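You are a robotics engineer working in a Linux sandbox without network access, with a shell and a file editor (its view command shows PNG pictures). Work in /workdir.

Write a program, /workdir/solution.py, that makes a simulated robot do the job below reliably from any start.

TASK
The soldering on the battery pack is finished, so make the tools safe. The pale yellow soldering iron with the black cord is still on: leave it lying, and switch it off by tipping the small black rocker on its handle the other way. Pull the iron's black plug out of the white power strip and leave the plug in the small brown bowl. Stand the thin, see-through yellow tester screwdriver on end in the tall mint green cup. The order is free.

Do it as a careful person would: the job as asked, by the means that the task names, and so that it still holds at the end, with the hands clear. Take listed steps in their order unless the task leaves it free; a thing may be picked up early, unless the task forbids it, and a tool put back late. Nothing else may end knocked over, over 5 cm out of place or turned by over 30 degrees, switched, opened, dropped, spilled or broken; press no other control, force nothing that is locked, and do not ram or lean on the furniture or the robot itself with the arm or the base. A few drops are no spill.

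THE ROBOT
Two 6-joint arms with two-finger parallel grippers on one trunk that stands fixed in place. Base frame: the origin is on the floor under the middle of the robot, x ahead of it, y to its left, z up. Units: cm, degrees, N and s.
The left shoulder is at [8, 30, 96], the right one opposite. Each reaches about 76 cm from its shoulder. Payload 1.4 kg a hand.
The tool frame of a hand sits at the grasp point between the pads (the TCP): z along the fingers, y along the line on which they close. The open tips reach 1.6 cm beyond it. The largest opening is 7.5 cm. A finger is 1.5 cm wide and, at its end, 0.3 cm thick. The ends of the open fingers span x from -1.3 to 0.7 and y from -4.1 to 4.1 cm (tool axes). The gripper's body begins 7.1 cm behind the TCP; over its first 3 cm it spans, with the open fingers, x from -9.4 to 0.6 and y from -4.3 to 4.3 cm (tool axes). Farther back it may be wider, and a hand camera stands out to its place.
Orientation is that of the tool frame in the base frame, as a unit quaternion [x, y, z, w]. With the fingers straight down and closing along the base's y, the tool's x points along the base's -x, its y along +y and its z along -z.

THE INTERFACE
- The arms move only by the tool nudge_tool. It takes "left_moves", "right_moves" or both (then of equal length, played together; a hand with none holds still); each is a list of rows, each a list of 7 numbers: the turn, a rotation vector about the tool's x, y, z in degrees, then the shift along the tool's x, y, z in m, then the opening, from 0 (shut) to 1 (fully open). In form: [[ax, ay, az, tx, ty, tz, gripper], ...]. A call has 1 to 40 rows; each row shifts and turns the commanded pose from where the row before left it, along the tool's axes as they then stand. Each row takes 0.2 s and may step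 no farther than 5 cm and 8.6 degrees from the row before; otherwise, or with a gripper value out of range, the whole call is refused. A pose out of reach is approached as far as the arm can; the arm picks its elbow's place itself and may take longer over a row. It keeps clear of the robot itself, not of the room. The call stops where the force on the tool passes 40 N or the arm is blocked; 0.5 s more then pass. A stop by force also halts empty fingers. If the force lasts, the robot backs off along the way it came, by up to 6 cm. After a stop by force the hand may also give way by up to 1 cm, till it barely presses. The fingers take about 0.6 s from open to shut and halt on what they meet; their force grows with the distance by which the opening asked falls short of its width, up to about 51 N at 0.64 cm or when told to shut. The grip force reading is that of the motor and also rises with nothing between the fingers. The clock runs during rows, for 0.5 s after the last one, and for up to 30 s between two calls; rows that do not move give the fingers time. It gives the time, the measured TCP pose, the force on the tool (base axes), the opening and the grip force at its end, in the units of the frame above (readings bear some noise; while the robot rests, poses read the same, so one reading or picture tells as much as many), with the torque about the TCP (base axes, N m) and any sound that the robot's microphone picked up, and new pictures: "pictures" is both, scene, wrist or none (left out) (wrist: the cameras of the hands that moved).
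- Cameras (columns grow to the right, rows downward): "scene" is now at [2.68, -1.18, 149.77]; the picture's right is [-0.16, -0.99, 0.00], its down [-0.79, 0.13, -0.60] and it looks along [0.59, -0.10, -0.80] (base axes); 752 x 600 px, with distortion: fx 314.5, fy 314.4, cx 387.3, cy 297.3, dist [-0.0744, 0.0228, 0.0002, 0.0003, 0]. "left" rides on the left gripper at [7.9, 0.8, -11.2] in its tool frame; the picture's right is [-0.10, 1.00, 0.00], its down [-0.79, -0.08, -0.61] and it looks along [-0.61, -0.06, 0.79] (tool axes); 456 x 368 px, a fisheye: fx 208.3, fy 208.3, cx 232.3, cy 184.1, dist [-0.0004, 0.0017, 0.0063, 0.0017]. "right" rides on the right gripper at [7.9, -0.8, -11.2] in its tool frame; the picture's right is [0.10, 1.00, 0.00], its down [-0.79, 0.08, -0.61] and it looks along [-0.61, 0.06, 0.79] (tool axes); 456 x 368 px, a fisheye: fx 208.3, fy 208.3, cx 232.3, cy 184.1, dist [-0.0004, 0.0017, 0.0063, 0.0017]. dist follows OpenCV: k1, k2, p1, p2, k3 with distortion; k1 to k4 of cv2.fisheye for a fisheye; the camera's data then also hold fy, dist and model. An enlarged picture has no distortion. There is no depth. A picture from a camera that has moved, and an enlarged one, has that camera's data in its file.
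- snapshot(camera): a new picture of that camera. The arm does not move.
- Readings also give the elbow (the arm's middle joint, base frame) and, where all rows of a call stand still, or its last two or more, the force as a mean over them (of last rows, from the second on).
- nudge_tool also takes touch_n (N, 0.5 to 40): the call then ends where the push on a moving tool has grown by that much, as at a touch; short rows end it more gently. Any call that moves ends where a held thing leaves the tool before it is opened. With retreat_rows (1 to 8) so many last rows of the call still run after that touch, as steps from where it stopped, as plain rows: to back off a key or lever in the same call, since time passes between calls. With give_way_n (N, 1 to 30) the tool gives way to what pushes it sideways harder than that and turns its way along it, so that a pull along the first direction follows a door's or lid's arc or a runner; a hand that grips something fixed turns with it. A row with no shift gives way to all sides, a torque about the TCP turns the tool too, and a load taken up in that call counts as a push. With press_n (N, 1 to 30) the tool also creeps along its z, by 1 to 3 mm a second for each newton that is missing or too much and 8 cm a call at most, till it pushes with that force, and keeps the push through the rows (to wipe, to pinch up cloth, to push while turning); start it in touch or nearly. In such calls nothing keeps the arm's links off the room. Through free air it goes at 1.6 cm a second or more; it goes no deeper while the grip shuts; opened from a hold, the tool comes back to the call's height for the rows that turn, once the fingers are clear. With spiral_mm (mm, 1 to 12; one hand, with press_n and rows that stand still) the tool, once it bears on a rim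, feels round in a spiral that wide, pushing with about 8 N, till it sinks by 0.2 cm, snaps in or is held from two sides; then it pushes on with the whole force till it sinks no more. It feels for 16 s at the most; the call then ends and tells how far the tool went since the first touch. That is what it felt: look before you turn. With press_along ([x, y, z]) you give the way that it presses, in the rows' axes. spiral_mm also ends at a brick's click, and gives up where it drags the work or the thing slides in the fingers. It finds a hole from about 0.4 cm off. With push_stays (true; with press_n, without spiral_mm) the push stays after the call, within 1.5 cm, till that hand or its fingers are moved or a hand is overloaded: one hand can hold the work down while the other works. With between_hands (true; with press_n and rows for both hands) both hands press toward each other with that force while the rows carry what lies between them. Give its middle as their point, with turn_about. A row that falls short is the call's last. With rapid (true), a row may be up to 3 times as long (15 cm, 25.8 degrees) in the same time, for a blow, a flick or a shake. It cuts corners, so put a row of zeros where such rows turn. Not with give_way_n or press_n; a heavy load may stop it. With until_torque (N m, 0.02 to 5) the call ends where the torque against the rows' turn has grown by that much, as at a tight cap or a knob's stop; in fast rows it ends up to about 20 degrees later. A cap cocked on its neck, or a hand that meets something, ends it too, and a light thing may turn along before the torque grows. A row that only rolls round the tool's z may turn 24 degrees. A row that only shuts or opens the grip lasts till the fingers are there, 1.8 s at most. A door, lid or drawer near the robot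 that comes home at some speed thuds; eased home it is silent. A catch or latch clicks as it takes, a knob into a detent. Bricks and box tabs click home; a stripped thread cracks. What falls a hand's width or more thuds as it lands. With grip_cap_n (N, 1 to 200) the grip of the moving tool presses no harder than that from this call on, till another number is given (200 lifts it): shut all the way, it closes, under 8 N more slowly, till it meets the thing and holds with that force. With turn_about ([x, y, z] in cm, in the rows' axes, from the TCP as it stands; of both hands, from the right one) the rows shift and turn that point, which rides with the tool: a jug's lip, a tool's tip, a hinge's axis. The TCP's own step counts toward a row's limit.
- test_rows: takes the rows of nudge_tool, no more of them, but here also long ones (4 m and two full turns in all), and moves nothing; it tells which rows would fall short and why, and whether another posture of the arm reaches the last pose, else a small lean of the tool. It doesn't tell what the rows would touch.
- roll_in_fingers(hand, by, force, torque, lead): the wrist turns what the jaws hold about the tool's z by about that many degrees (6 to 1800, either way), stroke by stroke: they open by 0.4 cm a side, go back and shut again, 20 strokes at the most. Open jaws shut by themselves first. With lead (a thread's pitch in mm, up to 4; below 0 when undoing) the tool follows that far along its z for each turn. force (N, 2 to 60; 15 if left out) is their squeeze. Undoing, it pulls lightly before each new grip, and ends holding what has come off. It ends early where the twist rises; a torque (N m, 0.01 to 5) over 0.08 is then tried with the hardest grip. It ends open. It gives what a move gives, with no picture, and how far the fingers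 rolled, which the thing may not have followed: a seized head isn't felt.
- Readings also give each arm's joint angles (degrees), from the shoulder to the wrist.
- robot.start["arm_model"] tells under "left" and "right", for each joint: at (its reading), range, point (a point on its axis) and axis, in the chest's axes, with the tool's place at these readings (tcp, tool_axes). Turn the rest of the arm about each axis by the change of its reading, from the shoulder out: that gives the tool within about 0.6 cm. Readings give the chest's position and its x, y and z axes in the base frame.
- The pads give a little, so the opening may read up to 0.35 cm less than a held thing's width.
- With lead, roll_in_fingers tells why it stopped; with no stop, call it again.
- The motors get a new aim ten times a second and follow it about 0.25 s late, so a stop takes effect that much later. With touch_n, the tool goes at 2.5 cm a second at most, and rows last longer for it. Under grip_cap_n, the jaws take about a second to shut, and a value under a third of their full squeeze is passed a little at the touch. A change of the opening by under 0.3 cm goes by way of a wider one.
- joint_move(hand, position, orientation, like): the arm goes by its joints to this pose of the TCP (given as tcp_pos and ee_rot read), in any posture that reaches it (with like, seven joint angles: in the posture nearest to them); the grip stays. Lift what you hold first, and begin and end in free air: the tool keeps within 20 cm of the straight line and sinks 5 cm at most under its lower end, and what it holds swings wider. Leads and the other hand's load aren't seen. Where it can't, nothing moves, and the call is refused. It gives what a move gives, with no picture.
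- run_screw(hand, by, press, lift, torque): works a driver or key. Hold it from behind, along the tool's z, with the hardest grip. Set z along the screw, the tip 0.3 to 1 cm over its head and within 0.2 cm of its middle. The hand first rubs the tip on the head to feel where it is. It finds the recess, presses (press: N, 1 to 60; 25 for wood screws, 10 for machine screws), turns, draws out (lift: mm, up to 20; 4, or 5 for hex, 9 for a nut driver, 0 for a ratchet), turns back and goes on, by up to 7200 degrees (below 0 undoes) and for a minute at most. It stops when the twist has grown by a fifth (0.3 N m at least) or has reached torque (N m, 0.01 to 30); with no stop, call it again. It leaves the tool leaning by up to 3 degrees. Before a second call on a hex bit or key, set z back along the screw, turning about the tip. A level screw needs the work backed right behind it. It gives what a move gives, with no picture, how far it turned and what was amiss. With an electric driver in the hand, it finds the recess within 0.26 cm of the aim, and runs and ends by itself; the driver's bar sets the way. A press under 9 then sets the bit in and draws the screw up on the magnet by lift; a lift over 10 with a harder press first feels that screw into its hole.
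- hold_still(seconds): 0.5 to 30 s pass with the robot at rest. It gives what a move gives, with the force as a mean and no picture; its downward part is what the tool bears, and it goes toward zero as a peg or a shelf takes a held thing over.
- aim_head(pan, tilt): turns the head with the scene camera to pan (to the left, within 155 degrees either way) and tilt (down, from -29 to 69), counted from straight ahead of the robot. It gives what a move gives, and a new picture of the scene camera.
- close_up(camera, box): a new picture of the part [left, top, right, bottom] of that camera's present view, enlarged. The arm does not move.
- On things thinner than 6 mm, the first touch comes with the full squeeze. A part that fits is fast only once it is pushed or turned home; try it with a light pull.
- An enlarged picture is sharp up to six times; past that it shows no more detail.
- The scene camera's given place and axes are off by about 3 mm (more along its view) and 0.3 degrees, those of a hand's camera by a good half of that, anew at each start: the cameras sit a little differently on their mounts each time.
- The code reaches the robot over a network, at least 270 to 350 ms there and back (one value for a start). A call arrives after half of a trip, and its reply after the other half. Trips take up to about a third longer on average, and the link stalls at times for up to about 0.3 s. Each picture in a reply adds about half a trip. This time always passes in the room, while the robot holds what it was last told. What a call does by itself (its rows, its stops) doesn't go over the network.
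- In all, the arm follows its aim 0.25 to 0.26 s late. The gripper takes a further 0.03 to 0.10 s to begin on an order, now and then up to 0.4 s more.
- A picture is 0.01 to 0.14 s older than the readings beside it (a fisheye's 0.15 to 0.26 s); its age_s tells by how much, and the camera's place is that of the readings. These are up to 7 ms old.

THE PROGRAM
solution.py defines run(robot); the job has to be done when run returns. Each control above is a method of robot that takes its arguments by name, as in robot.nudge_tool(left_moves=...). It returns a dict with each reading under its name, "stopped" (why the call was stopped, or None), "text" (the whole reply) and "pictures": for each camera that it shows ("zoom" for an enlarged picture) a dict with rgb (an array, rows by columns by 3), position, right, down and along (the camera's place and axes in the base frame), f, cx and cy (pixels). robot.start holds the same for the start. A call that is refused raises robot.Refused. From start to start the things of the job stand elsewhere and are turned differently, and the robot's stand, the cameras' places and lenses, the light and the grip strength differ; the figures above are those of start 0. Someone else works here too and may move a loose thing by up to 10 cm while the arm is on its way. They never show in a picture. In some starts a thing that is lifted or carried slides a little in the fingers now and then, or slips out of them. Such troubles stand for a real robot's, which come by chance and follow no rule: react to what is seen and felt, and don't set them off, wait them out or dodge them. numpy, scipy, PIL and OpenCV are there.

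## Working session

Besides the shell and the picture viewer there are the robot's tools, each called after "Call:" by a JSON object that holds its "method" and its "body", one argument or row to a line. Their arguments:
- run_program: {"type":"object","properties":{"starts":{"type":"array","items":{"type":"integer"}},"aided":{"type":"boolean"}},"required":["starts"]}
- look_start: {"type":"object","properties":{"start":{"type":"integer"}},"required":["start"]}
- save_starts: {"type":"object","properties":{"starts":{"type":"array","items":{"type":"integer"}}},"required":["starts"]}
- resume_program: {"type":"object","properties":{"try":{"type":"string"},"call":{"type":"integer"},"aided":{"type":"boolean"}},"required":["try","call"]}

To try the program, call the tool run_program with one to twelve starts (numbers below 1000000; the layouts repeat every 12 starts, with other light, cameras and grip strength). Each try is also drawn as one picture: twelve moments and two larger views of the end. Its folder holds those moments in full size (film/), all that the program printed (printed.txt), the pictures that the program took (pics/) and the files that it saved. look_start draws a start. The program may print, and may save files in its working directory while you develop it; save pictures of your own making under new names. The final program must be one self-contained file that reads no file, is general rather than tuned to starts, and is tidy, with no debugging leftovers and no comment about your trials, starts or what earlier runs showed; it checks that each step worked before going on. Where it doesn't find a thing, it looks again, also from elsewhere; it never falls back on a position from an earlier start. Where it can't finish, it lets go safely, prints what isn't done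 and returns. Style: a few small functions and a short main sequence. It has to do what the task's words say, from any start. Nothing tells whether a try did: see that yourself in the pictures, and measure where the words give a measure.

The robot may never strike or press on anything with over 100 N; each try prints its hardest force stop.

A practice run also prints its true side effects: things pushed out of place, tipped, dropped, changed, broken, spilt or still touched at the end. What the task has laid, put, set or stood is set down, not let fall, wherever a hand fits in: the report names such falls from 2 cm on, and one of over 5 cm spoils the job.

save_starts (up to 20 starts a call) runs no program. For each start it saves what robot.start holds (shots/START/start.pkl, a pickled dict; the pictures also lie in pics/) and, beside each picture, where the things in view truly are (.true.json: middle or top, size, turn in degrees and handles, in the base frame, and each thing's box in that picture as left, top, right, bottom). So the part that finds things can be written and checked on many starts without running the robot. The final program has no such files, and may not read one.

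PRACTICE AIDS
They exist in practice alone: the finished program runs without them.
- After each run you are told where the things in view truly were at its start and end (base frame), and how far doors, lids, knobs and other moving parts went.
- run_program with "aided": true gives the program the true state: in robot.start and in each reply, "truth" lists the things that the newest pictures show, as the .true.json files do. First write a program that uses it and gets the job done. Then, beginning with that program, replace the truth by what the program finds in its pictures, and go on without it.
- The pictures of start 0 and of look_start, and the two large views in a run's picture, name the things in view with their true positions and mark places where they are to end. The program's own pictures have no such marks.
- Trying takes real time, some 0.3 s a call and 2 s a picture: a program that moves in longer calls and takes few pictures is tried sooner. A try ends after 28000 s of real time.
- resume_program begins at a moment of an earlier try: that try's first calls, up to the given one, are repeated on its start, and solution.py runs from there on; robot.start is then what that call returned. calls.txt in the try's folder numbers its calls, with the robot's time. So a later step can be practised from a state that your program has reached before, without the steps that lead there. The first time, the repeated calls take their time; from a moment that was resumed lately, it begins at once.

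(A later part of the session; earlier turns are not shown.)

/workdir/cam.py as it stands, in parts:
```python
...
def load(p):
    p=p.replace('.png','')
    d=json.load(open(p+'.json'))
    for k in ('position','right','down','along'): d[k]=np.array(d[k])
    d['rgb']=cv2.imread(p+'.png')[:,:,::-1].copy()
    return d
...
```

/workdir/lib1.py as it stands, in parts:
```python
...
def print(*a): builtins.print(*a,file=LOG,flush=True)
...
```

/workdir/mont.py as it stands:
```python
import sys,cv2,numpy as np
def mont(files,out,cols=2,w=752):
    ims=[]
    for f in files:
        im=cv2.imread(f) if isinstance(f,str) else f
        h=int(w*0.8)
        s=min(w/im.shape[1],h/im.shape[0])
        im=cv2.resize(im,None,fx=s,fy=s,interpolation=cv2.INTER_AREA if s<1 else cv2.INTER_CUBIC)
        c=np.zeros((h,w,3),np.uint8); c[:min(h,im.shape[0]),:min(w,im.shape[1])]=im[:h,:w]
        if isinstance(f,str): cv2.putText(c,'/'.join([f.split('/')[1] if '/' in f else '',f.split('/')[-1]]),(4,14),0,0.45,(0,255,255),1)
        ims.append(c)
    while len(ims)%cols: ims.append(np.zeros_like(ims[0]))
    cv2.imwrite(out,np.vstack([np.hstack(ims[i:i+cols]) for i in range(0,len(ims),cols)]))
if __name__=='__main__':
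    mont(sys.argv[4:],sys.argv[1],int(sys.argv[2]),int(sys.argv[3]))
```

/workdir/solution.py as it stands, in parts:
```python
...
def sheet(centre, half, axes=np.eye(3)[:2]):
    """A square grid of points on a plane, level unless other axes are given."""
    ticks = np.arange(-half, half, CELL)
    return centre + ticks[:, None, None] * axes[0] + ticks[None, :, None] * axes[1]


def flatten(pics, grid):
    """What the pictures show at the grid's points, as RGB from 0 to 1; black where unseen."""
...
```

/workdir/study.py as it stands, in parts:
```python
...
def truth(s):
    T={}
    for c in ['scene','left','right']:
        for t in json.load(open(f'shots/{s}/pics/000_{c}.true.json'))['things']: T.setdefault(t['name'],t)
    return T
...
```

```bash
cd /workdir; D=runs/009_start0; cut -c1-200 $D/log.txt | grep -v '^vessel\|iron?\|strip?\|tester?' | head -220; ls $D $D/pics | head -30
```

```text
swing [ 23.24   3.28  75.24 101.34  -0.32  23.35] [-70   5  75  85   0   0] 0 -0.3
  mv 5.3 r 23 [ 16.96 -59.09 102.27] F [ 1.  -2.5  1.5] w 7.49 
swing [ -0.23   4.84  73.65 101.39   0.34   0.23] [45  5 75 85  0  0] 0 -0.3
  mv 8.6 l 12 [ 27.97  51.87 102.55] F [1.8 0.  2.1] w 7.49 
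FOUND iron Thing(pos=array([35.41, -6.57, 77.45]), axis=array([-0.47, -0.88, -0.  ]))
lamp 0.0
  mv 15.7 r 4 [ 16.93 -59.08 102.25] F [0.9 0.8 0.1] w 0.0 
best right [35.15 -7.06 79.2 ] [151.83 180.     0.  ] 2.0 0.0
swing [-69.45   5.02  75.1   85.08  -0.     0.34] [  44.71   24.09   91.38   64.54    0.   -107.12] 0 -0.3
  mv 24.5 r 51 [ 39.28 -14.51  87.52] F [1.4 0.2 2.1] w 0.0 
  mv 27.5 r 51 [35.23 -7.42 85.48] F [-0.4 -1.9  1.1] w 0.0 
  grain 5 239 255
look right True [ 0.19 -0.38  0.12] [-2.27 -1.18  0.25]
RECHECK Thing(pos=array([35.49, -6.81, 77.45]), axis=array([-0.46, -0.89,  0.  ]))
best right [35.23 -7.3  79.2 ] [152.36 180.     0.  ] 2.0 0.0
  mv 30.6 r 6 [35.17 -7.07 81.3 ] F [-1.9 -2.1  1.5] w 0.0 
  grain 5 218 230
look right True [ 0.19 -0.38  0.1 ] [-2.3  -1.31  0.25]
  mv 33.0 r 3 [35.1  -7.06 79.91] F [-1.2  1.3  1.7] w 0.0 
  mv 34.2 r 2 [35.2  -7.33 79.77] F [-2.4 -1.   1.4] w 0.0 
  mv 35.4 r 2 [35.24 -7.28 79.73] F [ 1.5  2.  -0.3] w 0.0 
  mv 36.6 r 2 [35.24 -7.31 79.73] F [ 0.4  2.2 -0.3] w 0.0 
  mv 37.8 r 2 [35.24 -7.31 79.73] F [ 0.9  2.3 -0.2] w 0.0 
  mv 40.9 r 9 [35.19 -7.31 79.09] F [-0.7 -0.8  5.7] w 0.0  heard: click
  mv 44.1 r 10 [34.97 -7.83 85.42] F [ 0.5 -0.2 -2.4] w 0.0 
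swing [  43.55   23.18   91.98   65.4    -2.36 -108.45] [-70   5  75  85   0   0] 0 -0.3
  mv 53.0 r 51 [ 22.87 -57.94  98.29] F [-0.5  2.4 -3. ] w 0.0 
  mv 56.0 r 51 [ 17.25 -60.33 100.26] F [ 1.5 -0.4 -0.7] w 0.0 
FOUND iron Thing(pos=array([35.37, -6.65, 77.45]), axis=array([-0.47, -0.88,  0.  ]))
lamp 0.0
  mv 62.4 r 4 [ 17.23 -60.34 100.28] F [ 1.1 -1.1 -0.5] w 0.0 
best right [35.11 -7.13 79.2 ] [151.83 180.     0.  ] 2.0 0.0
swing [-70.29   6.97  77.65  81.27  -1.19  -0.74] [  44.13   23.61   91.95   63.78   -2.56 -107.43] 0 -0.3
  mv 71.2 r 51 [ 39.87 -14.52  88.54] F [-2.  -2.1  0.5] w 0.0 
  mv 74.2 r 51 [35.89 -7.11 87.24] F [ 1.1 -0.3  1.3] w 0.0 
  grain 5 244 261
look right True [ 0.22 -0.37  0.15] [-2.41 -1.    0.23]
RECHECK Thing(pos=array([35.57, -6.66, 77.45]), axis=array([-0.47, -0.88,  0.  ]))
best right [35.31 -7.14 79.2 ] [152.21 180.     0.  ] 2.0 0.0
  mv 77.7 r 8 [35.34 -6.83 81.32] F [-0.5  0.4  2.6] w 0.0 
  mv 78.9 r 2 [35.13 -7.11 81.  ] F [-0.2  0.5  1.8] w 0.0 
  grain 5 210 223
look right True [ 0.2  -0.33  0.11] [-2.39 -1.15  0.34]
  mv 81.2 r 3 [35.26 -6.98 80.04] F [-0.2  0.8  1.8] w 0.0 
  mv 82.5 r 2 [35.21 -7.06 79.84] F [-1.3  0.4  1.5] w 0.0 
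  mv 83.7 r 2 [35.29 -7.11 79.81] F [-1.5 -0.9  1.5] w 0.0 
  mv 86.9 r 10 [35.37 -7.03 79.11] F [-0.7  0.3  9.7] w 0.0 
  mv 90.2 r 10 [35.06 -7.79 84.92] F [ 0.   0.2 -2.3] w 0.0 
swing [  43.37   23.91   92.16   64.61   -2.56 -108.16] [-70   5  75  85   0   0] 0 -0.3
  mv 99.0 r 51 [ 22.9  -57.96  97.9 ] F [ 1.5 -0.6 -1.1] w 0.0 
  mv 102.0 r 51 [ 17.25 -60.11  99.91] F [-0.7  3.8 -2.8] w 0.0 
FOUND iron Thing(pos=array([35.37, -6.65, 77.45]), axis=array([-0.47, -0.88, -0.  ]))
lamp 0.0
  mv 108.4 r 4 [ 17.24 -60.13  99.94] F [ 0.9 -0.3 -1. ] w 0.0 
best right [35.11 -7.13 79.2 ] [152.02 180.     0.  ] 2.0 0.0
swing [-70.     6.85  78.55  80.78  -0.76  -0.51] [  44.11   23.37   92.33   63.45   -2.52 -107.55] 0 -0.3
  mv 117.4 r 51 [ 39.7  -14.61  88.9 ] F [-2.9 -3.1 -0.3] w 0.0 
  mv 120.4 r 51 [35.89 -7.17 87.54] F [ 0.4 -1.5  2.1] w 0.0 
  grain 5 249 257
look right True [ 0.22 -0.39  0.14] [-2.32 -1.    0.17]
RECHECK Thing(pos=array([35.61, -6.66, 77.45]), axis=array([-0.47, -0.88,  0.  ]))
best right [35.35 -7.15 79.2 ] [152.23 180.     0.  ] 2.0 0.0
  mv 124.0 r 8 [35.28 -6.92 81.18] F [3.5 3.4 0.6] w 0.0 
  grain 5 210 228
look right True [ 0.24 -0.4   0.09] [-2.36 -1.29  0.31]
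  mv 126.5 r 3 [35.16 -6.9  80.01] F [-0.4 -0.3  0.8] w 0.0 
  mv 127.7 r 2 [35.13 -7.14 79.63] F [-2.6 -0.7  0.5] w 0.0 
  mv 128.9 r 2 [35.26 -7.13 79.66] F [ 1.2  1.2 -0.4] w 0.0 
  mv 130.1 r 2 [35.24 -7.27 79.67] F [-0.9 -0.4 -0.4] w 0.0 
  mv 131.3 r 2 [35.29 -7.22 79.72] F [-0.9 -0.5 -0.7] w 0.0 
  mv 134.3 r 9 [35.67 -6.81 79.2 ] F [-2.1 -1.4  3.9] w 0.0 
  mv 137.6 r 10 [35.13 -7.66 85.54] F [-1.1  0.2 -2.2] w 0.0 
swing [  43.57   22.91   92.06   64.88   -2.54 -108.3 ] [-70   5  75  85   0   0] 0 -0.3
  mv 146.6 r 51 [ 22.98 -58.04  98.39] F [ 0.1  2.2 -2.7] w 0.0 
  mv 149.6 r 51 [ 17.32 -60.31 100.32] F [ 1.6 -2.5  0.9] w 0.0 
FOUND bowl [ 61.28 -20.35  75.  ]
in bowl 0.0
FOUND plug Thing(pos=array([ 69.66, -40.79,  79.7 ]), axis=array([ 0., -1.,  0.]))
  mv 156.9 r 4 [ 17.27 -60.36 100.35] F [ 0.9 -2.6  1.2] w 4.97 
best right [ 69.38 -40.79  79.98] [  0. 134.   0.] 1.43 0.23
swing [-70.23   6.69  77.79  81.1   -0.89  -0.15] [-11.36  61.78  29.02  45.23  -9.39  -6.26] 0 -0.3
  mv 163.6 r 29 [ 69.11 -41.1   88.66] F [-2.6  0.2  1.4] w 4.97 
  grain 5 357 370
look right True [ 0.05  0.24 -0.32] [-1.01  1.36 -1.16]
best right [ 69.39 -40.79  79.99] [  0. 136.   0.] 1.86 0.22
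  mv 166.7 r 6 [ 69.63 -40.47  84.76] F [ 0.7 -0.3  0.7] w 4.97 
  grain 5 234 248
look right True [ 0.07  0.27 -0.28] [-0.98  1.38 -1.18]
RECHECK None
SETBACK it is no longer where it was
swing [-11.48  63.15  33.27  38.67  -9.6   -8.25] [-70   5  75  85   0   0] 0 -0.3
  mv 175.1 r 30 [ 17.32 -61.11  99.82] F [ 0.6 -1.2  0.2] w 4.97 
FOUND bowl [ 61.28 -20.35  75.  ]
in bowl 0.0
FOUND plug Thing(pos=array([ 69.7 , -42.13,  79.7 ]), axis=array([ 0., -1.,  0.]))
  mv 182.0 r 4 [ 17.29 -61.09  99.82] F [ 1.3 -2.6  0.1] w 4.97 
best right [ 69.42 -42.11  79.99] [ -3. 136.   0.] 1.6 0.37
swing [-70.07   9.76  74.63  81.23   0.13  -1.36] [-12.77  63.1   25.97  46.22  -8.5   -7.03] 0 -0.3
  mv 188.7 r 29 [ 69.07 -41.52  90.11] F [-15.3   2.1  -1.7] w 4.97 
  grain 5 438 456
look right True [ 0.04  0.21 -0.29] [-0.97  1.45 -1.15]
best right [ 69.42 -42.11  79.99] [ -3. 136.   0.] 1.61 0.37
  mv 192.2 r 8 [ 69.74 -41.79  84.7 ] F [-6.4  1.   0.8] w 4.97 
  grain 5 185 201
look right True [ 0.1   0.49 -0.33] [-0.99  1.31 -1.09]
RECHECK Thing(pos=array([ 69.78, -41.69,  79.7 ]), axis=array([ 0., -1.,  0.]))
  mv 195.0 r 5 [ 69.61 -41.81  81.55] F [-4.   1.3  1.5] w 4.97 
  mv 196.2 r 2 [ 69.44 -42.03  81.28] F [-2.6  1.6  0.3] w 4.97 
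  mv 197.6 r 3 [ 69.5  -42.05  80.26] F [ 6.2 -1.   0.7] w 4.97 
  mv 199.4 r 4 [ 69.65 -41.37  80.27] F [1.1 0.2 2. ] w 2.42 
  mv 204.7 r 20 [ 69.08 -41.8   87.19] F [-3.   0.2 -2.6] w 2.42  heard: pop
best right [ 61.41 -19.59  78.78] [  0.   155.61   1.33] 2.0 -0.32
swing [-12.94  64.12  24.84  47.97  -9.17  -6.97] [10.31 58.39 31.95 64.1   3.11 10.05] 8 -0.31
  mv 210.7 r 26 [ 61.36 -20.33  87.24] F [-1.6 -0.9  1. ] w 2.42 
  grain 5 298 344
look right True [ 0.15  0.01 -0.07] [-1.83  0.65 -0.51]
RECHECK [ 61.09 -20.5   75.  ]
best right [ 61.22 -19.75  78.78] [  0.   155.61   1.33] 2.0 -0.32
  mv 214.2 r 8 [ 61.34 -19.73  81.97] F [-0.5 -0.6  1.3] w 2.42 
  mv 216.0 r 5 [ 61.27 -19.56  78.66] F [-7.  -2.   2.1] w 2.42 
  mv 218.2 r 4 [ 61.17 -19.57  78.38] F [-6.9 -1.4  0.6] w 4.03 
  mv 221.5 r 10 [ 60.82 -19.71  84.83] F [-2.3  0.  -2.7] w 4.03 
swing [10.54 60.4  30.26 66.33  2.57 11.19] [-70   5  75  85   0   0] 0 -0.3
  mv 228.9 r 33 [ 16.91 -60.2  100.23] F [ 1.1  0.9 -0.7] w 4.03 
FOUND bowl [ 61.29 -20.36  75.  ]
in bowl 6.88
FOUND cup [54.37 -7.89 75.  ]
in cup 0.0
FOUND tester Thing(pos=array([47.29,  8.02, 75.65]), axis=array([-0.07,  1.  ,  0.  ]))
grasps [(1.36, 'right', 1.0, 0.0, 30.0, -10.0, 0.0), (1.35, 'right', 1.0, 0.0, 35.0, -10.0, 0.0), (1.11, 'right', 1.0, 0.0, 25.0, -10.0, 0.0), (1.05, 'right', 1.0, 0.0, 40.0, -10.0, 0.0)]
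  mv 237.3 r 4 [ 16.87 -60.16 100.26] F [ 0.7 -1.   0.1] w 3.22 
swing [-71.02   6.8   77.52  81.15  -1.27  -0.56] [ 34.32  49.68  53.9   54.5  -23.76 -45.92] 8 -0.31
  mv 246.2 r 44 [47.49  3.56 88.52] F [-1.8 -1.7  0.6] w 3.22 
  mv 247.8 r 44 [47.32  3.51 86.78] F [-1.8 -1.8 -0.2] w 3.22 
  grain 5 221 281
look right True [ 0.08 -0.16 -0.27] [-2.67 -0.53 -0.63]
RECHECK Thing(pos=array([47.25,  8.27, 75.65]), axis=array([-0.1,  1. ,  0. ]))
grasps [(1.36, 'right', 1.0, 0.0, 30.0, -10.0, 0.0), (1.35, 'right', 1.0, 0.0, 35.0, -10.0, 0.0), (1.11, 'right', 1.0, 0.0, 25.0, -10.0, 0.0), (1.05, 'right', 1.0, 0.0, 40.0, -10.0, 0.0)]
  mv 251.7 r 9 [47.18  3.43 79.22] F [-1.4 -0.9  1.9] w 3.22 
  mv 252.9 r 2 [47.51  2.87 78.72] F [1.2 1.  1.2] w 3.22 
  mv 254.1 r 2 [47.5   2.85 78.74] F [ 0.5  0.3 -0.6] w 3.22 
  mv 255.4 r 2 [47.34  2.74 78.8 ] F [ 0.4  1.1 -1.6] w 3.22 
  mv 256.6 r 2 [47.49  2.8  79.14] F [ 3.9  2.4 -1.6] w 3.22 
  grain 5 154 171
look right True [-0.05  0.03 -0.36] [-2.71 -0.25 -0.06]
  mv 258.9 r 3 [47.77  3.35 78.64] F [ 1.5  0.8 -0.8] w 3.22 
  mv 260.3 r 3 [47.75  3.   78.19] F [1.3 0.6 0.6] w 3.22 
  mv 261.5 r 2 [47.54  2.78 77.91] F [-3.8 -1.9  2.7] w 3.22 
  mv 262.9 r 3 [47.44  2.79 76.72] F [-4.9 -3.8  1.3] w 3.22 
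  mv 264.9 r 4 [47.55  2.88 76.74] F [-2.8 -1.5  1.6] w 1.42 
  mv 267.8 r 8 [47.07  2.34 80.9 ] F [ 1.4  0.3 -2.4] w 1.39 
best right [55.21 -8.88 87.86] [ -38.77  135.93 -178.02] 2.0 0.53
swing [ 33.56  52.33  54.73  53.32 -25.04 -45.65] [  38.36   47.92   34.99   83.84   40.46 -105.06] 12 -0.31
  mv 276.7 r 41 [ 55.41  -9.96 101.  ] F [-3.1 -3.6 -0.1] w 1.39 
  mv 277.7 r 41 [ 55.41  -9.95 100.99] F [-2.1 -3.1 -0.1] w 1.39 
  grain 5 293 346
look right True [-0.24  0.01  0.14] [-2.17 -0.64 -0.26]
RECHECK [54.39 -7.89 75.  ]
best right [55.23 -8.87 87.86] [ -38.77  135.93 -178.02] 2.0 0.53
  mv 281.3 r 4 [55.81 -9.54 98.76] F [-4.9 -5.4 -2.3] w 1.39 
  mv 284.7 r 13 [55.36 -8.6  88.21] F [2.2 2.3 0.5] w 1.39 
  mv 285.9 r 2 [55.28 -8.71 87.9 ] F [1.6 1.  2. ] w 1.39 
  mv 288.2 r 4 [55.17 -8.79 87.69] F [2.2 1.1 1.2] w 4.01 
  mv 290.8 r 9 [52.36 -7.07 91.71] F [-2.4 -5.5 -1.6] w 4.01 
swing [  42.19   49.6    51.49   71.23   41.74 -100.33] [-70   5  75  85   0   0] 12 -0.31
  mv 300.1 r 51 [ 20.08 -58.83 105.22] F [ 1.5 -0.3  1.3] w 4.01 
  mv 303.1 r 51 [ 16.59 -59.5  100.75] F [0.4 1.8 0. ] w 4.01 
FOUND cup [54.39 -7.94 75.  ]
in cup 5.93
runs/009_start0:
calls.txt
film
film.png
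log.txt
pics
printed.txt
room_1.jpg
room_2.jpg
room_3.jpg
room_4.jpg
room_5.jpg
room_6.jpg
room_7.jpg
solution.py

runs/009_start0/pics:
000_left.json
000_left.png
000_right.json
000_right.png
000_scene.json
000_scene.png
004_scene.json
004_scene.png
005_zoom.json
005_zoom.png
006_zoom.json
006_zoom.png
007_zoom.json
```

View /workdir/runs/009_start0/film.png

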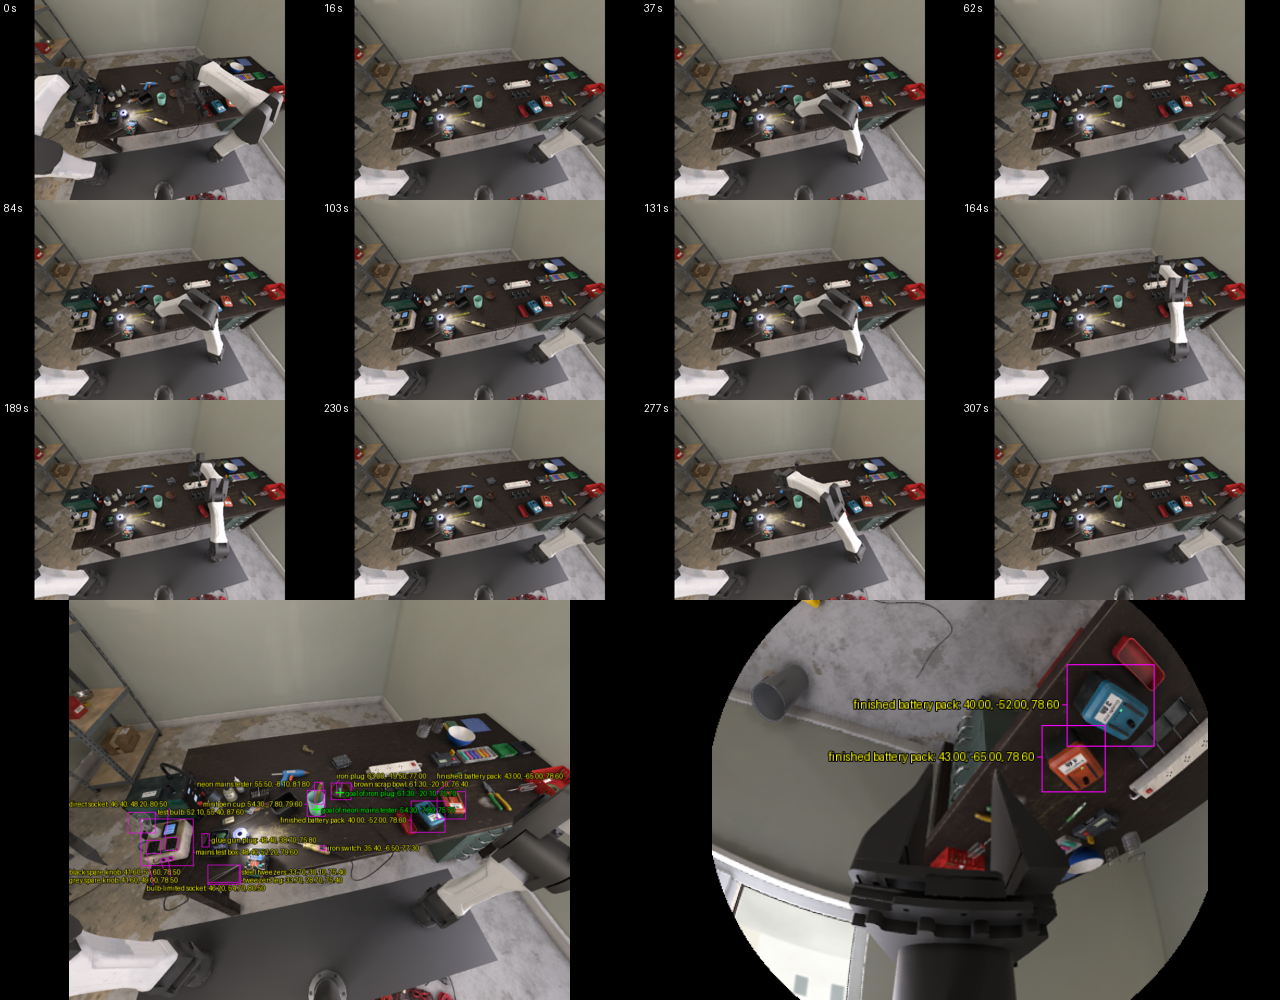

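```bash
cd /workdir; D=runs/009_start0; ls $D/pics/*.png | xargs -n1 basename | tr '\n' ' '; cat > t.py <<'E'
import solution as S, cam, numpy as np, cv2, time, mont,glob,json
D='runs/009_start0/pics/'
fs=sorted(glob.glob(D+'*_zoom.png'))
out=[]
for f in fs:
    p=cam.load(f); 
    if p['position'][2]<140: out.append(f)
mont.mont(out[-16:],'pics/a.png',4,480)
sc=sorted(glob.glob(D+'*_scene.png'))[1:]
ims=[]
for f in sc[:6]:
    n=int(f.split('/')[-1][:3])
    pics=[cam.load(D+f'{n+i:03d}_zoom') for i in (1,2,3,4)]
    if len(ims)<2:
        g=S.sheet(np.array([36,-4,S.ROCKER]),7)
    else:
        g=S.sheet(np.array([69,-42,S.STRIP]),8) if len(ims)<5 else S.sheet(np.array([61,-20,76.]),8)
    ims.append((S.flatten(pics,g)[::-1,::-1,::-1]*255).astype(np.uint8))
mont.mont(ims,'pics/b.png',3,600)
E
python3 t.py
```

```text
000_left.png 000_right.png 000_scene.png 004_scene.png 005_zoom.png 006_zoom.png 007_zoom.png 008_zoom.png 014_zoom.png 017_zoom.png 024_zoom.png 026_zoom.png 032_scene.png 033_zoom.png 034_zoom.png 035_zoom.png 036_zoom.png 042_zoom.png 046_zoom.png 051_zoom.png 053_zoom.png 059_scene.png 060_zoom.png 061_zoom.png 062_zoom.png 063_zoom.png 068_zoom.png 071_zoom.png 078_zoom.png 080_zoom.png 085_scene.png 086_zoom.png 087_zoom.png 088_zoom.png 089_zoom.png 093_zoom.png 095_zoom.png 096_zoom.png 099_scene.png 100_zoom.png 101_zoom.png 102_zoom.png 103_zoom.png 107_zoom.png 109_zoom.png 115_zoom.png 119_zoom.png 122_zoom.png 124_zoom.png 128_scene.png 129_zoom.png 130_zoom.png 131_zoom.png 132_zoom.png 137_zoom.png 143_zoom.png 150_zoom.png 155_zoom.png 156_zoom.png 157_zoom.png 161_zoom.png 164_zoom.png 168_scene.png 169_zoom.png 170_zoom.png 171_zoom.png 172_zoom.png 
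```

View /workdir/pics/a.png

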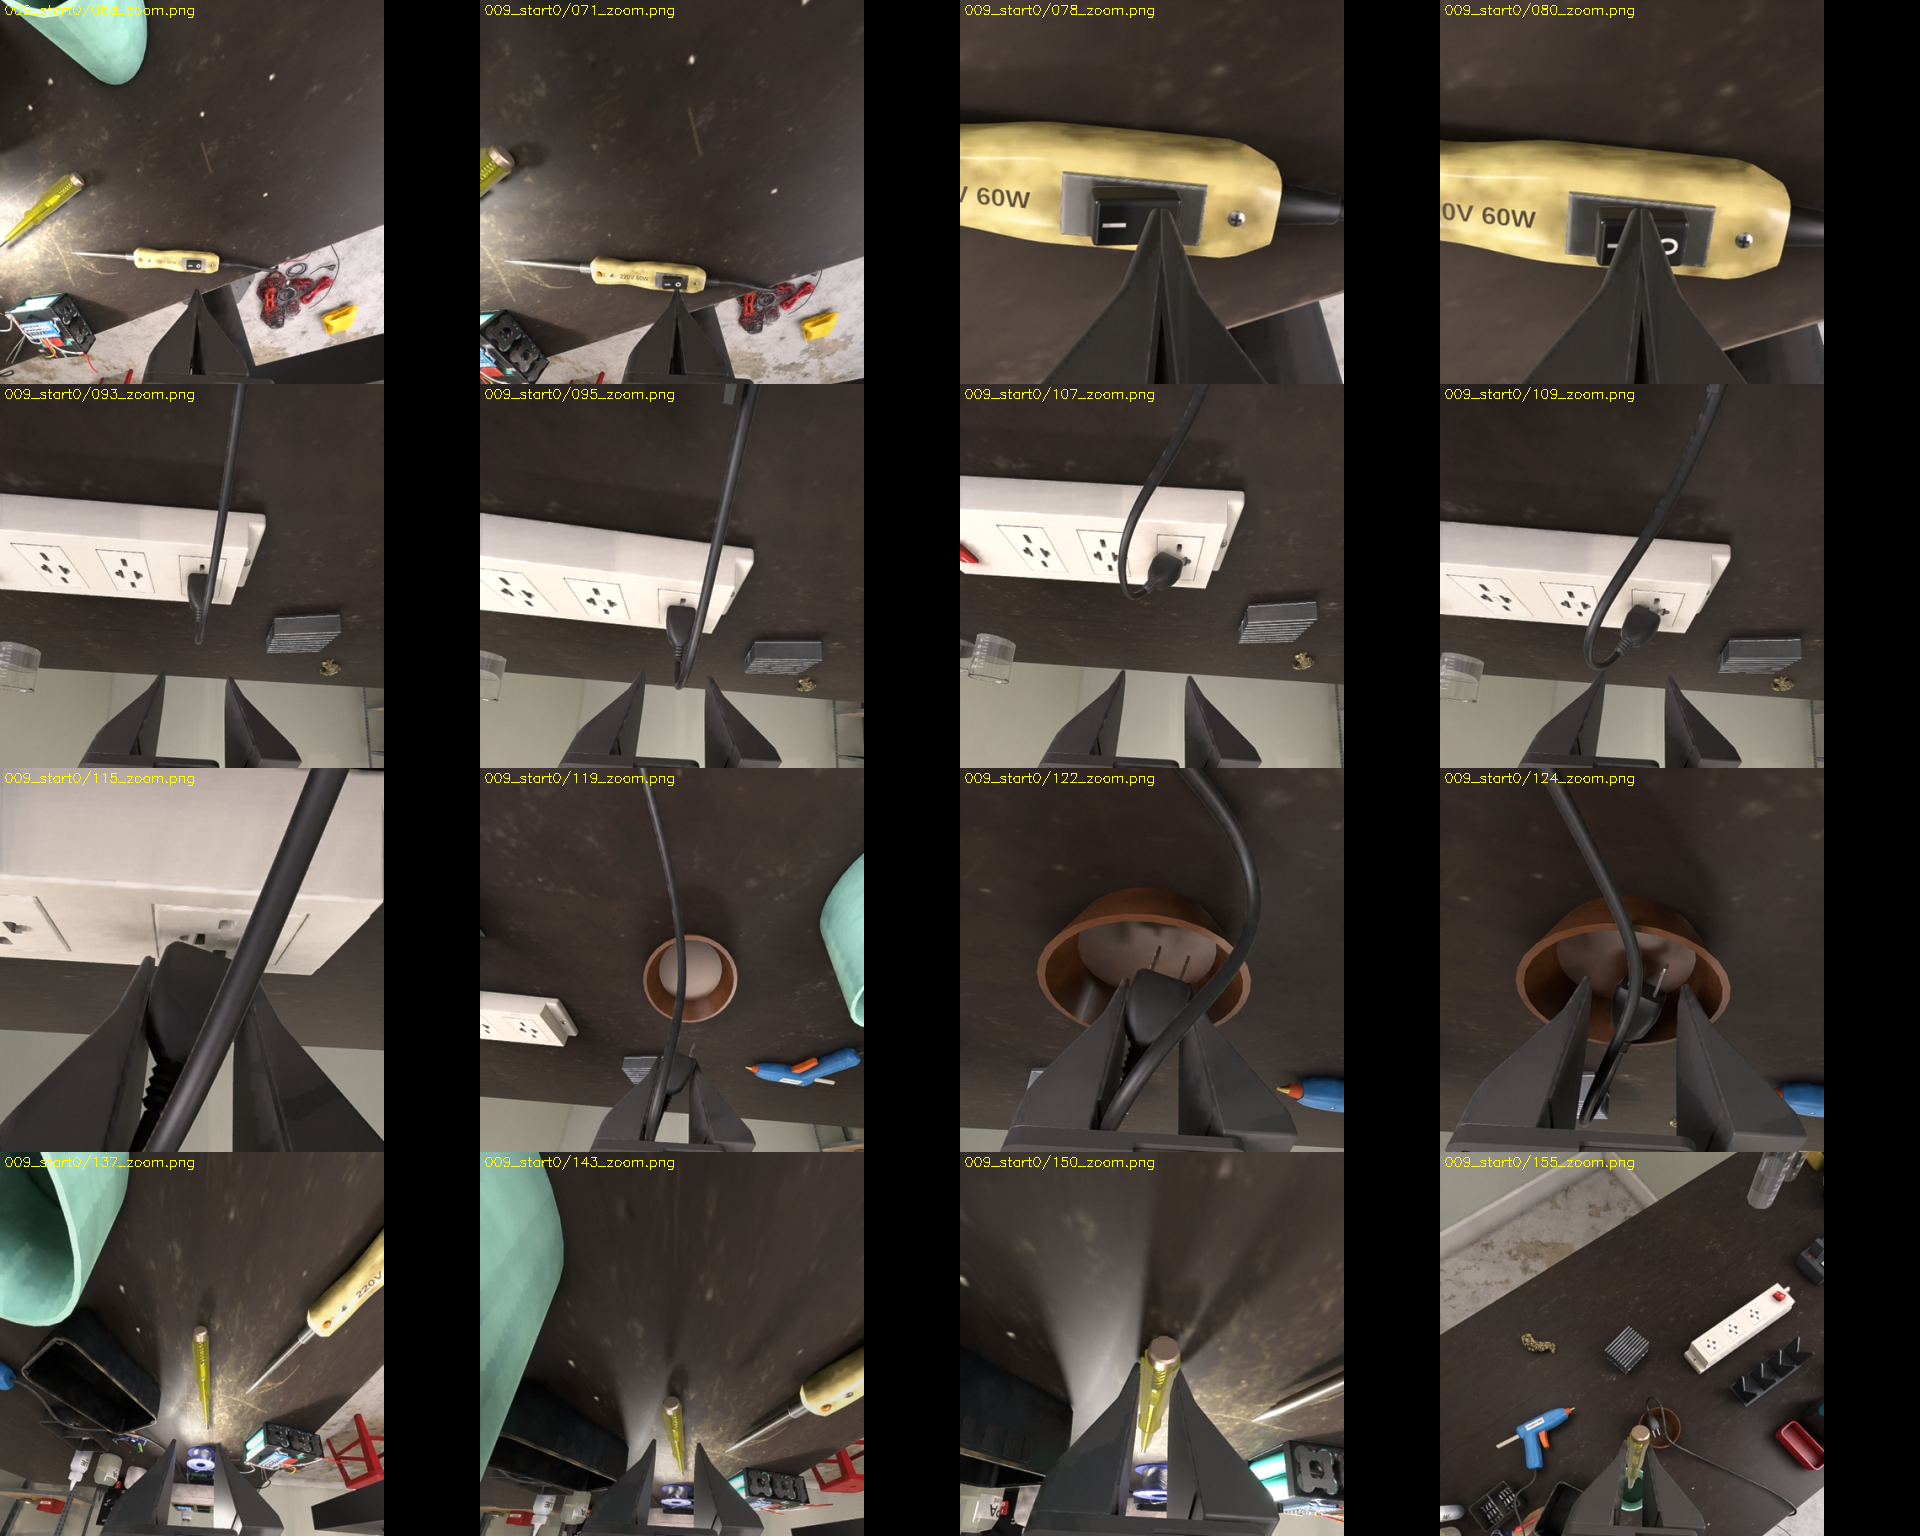

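View /workdir/pics/b.png

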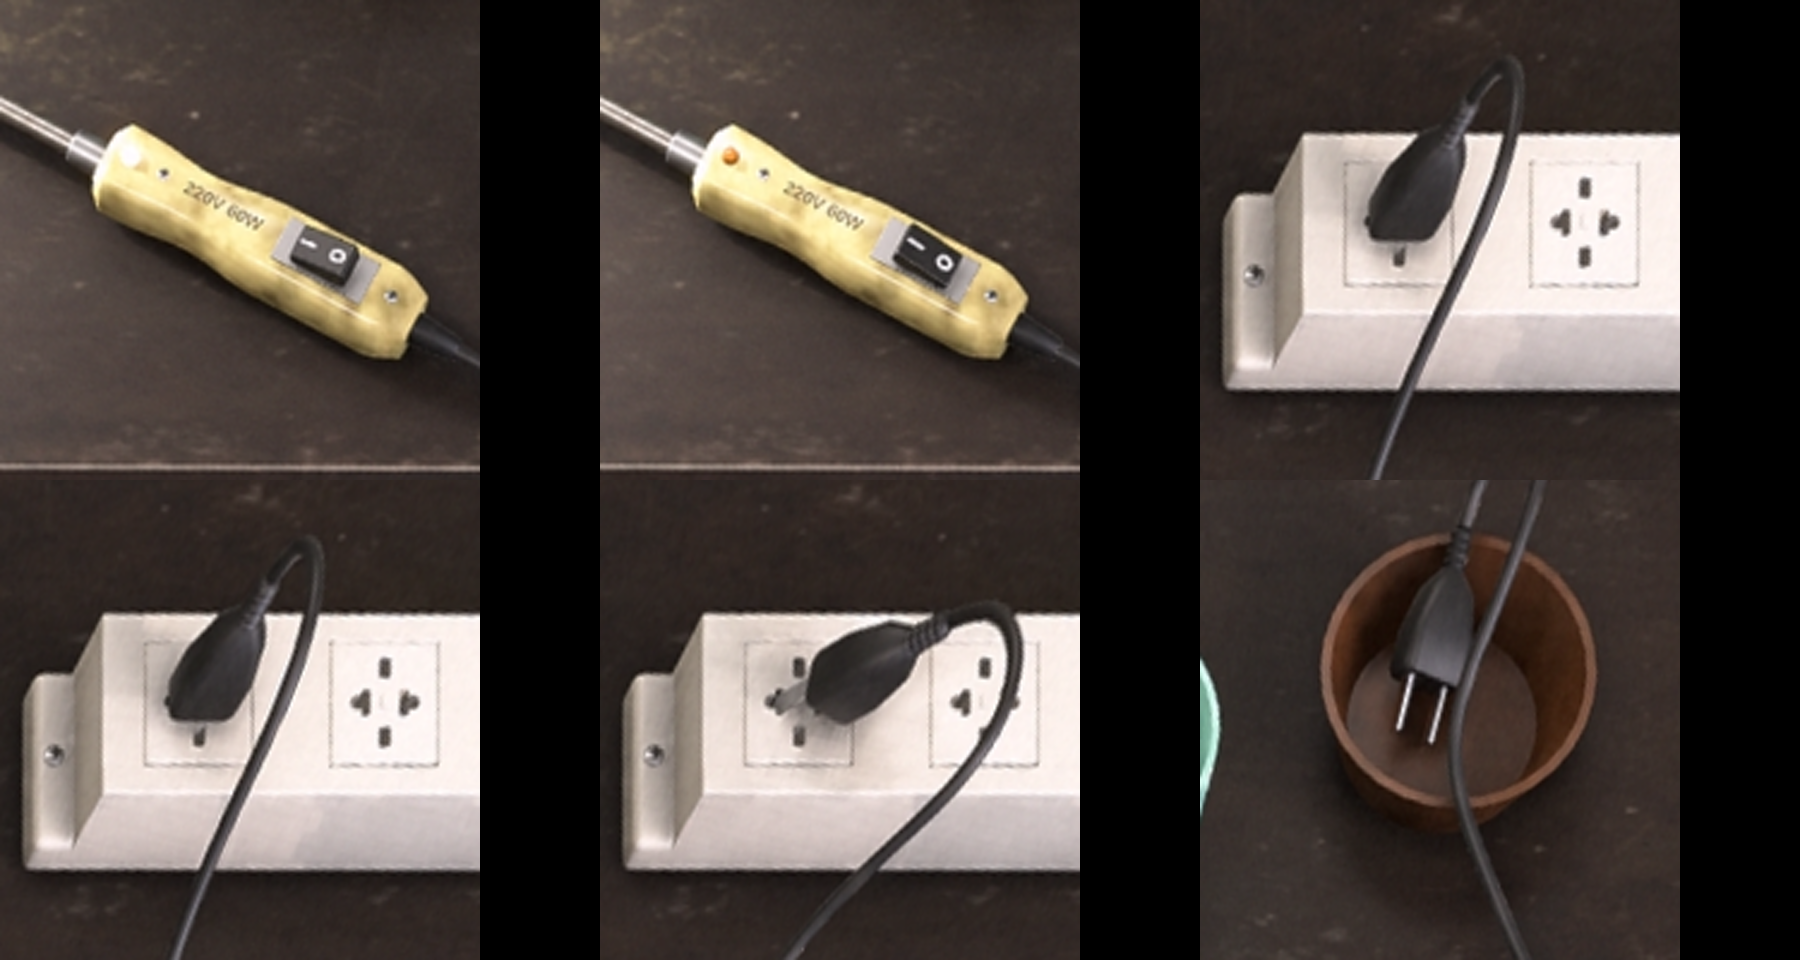

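```bash
cd /workdir; D=runs/009_start0; python3 mont.py pics/a.png 3 640 $D/room_1.jpg $D/pics/156_zoom.png $D/pics/157_zoom.png $D/pics/161_zoom.png $D/pics/164_zoom.png $D/room_7.jpg; cat $D/printed.txt | tail -5; python3 - <<'E'
import study
T=study.truth(0)
for k,v in T.items(): print(k,{a:b for a,b in v.items() if a in('centre','size','yaw','foot_top_z')})
E
```

```text
  pos, rot = plan(rocker)
solution.py:520: UserWarning: Gimbal lock detected. Setting third angle to zero since it is not possible to uniquely determine all angles.
  pos, rot = plan(seen)
Not done: switch_off
unplug: it is no longer where it was
iron switch {'centre': [35.5, -6.4, 77.3]}
iron plug {'centre': [69.5, -40.5, 79.6], 'size': [2.3, 1.6, 5.7], 'yaw': -90.0, 'foot_top_z': [76.7, 82.4]}
brown scrap bowl {'centre': [61.3, -20.1, 76.4], 'size': [9.0, 9.0, 2.7], 'yaw': 178.0, 'foot_top_z': [75.0, 77.7]}
neon mains tester {'centre': [47.3, 8.1, 75.7], 'size': [14.8, 1.5, 1.3], 'yaw': -85.0, 'foot_top_z': [75.0, 76.3]}
mint pen cup {'centre': [54.3, -7.7, 79.6], 'size': [7.3, 7.3, 9.2], 'yaw': 177.0, 'foot_top_z': [75.0, 84.2]}
white balance wire {'centre': [32.2, 16.5, 79.7]}
grey power lead {'centre': [40.9, 24.1, 77.9]}
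red power lead {'centre': [27.5, 16.2, 79.0]}
work lamp head {'centre': [56.2, 29.3, 91.9]}
tweezers leg {'centre': [33.7, 28.7, 75.4]}
steel tweezers {'centre': [33.7, 30.1, 75.4], 'size': [11.8, 0.5, 0.8], 'yaw': -69.0, 'foot_top_z': [75.0, 75.8]}
bare battery pack {'centre': [34.7, 17.4, 77.3], 'size': [6.8, 9.6, 4.7], 'yaw': -106.0, 'foot_top_z': [75.0, 79.7]}
battery case lid {'centre': [45.2, 32.2, 76.5], 'size': [7.7, 11.0, 3.0], 'yaw': 88.0, 'foot_top_z': [75.0, 78.0]}
glue gun cord {'centre': [44.8, 35.2, 75.1]}
soldering iron {'centre': [37.8, -1.7, 76.0], 'size': [19.8, 2.4, 2.0], 'yaw': -118.0, 'foot_top_z': [74.9, 77.1]}
solder spool {'centre': [47.5, 24.0, 76.3], 'size': [5.5, 5.5, 2.7], 'yaw': -90.0, 'foot_top_z': [75.0, 77.7]}
```

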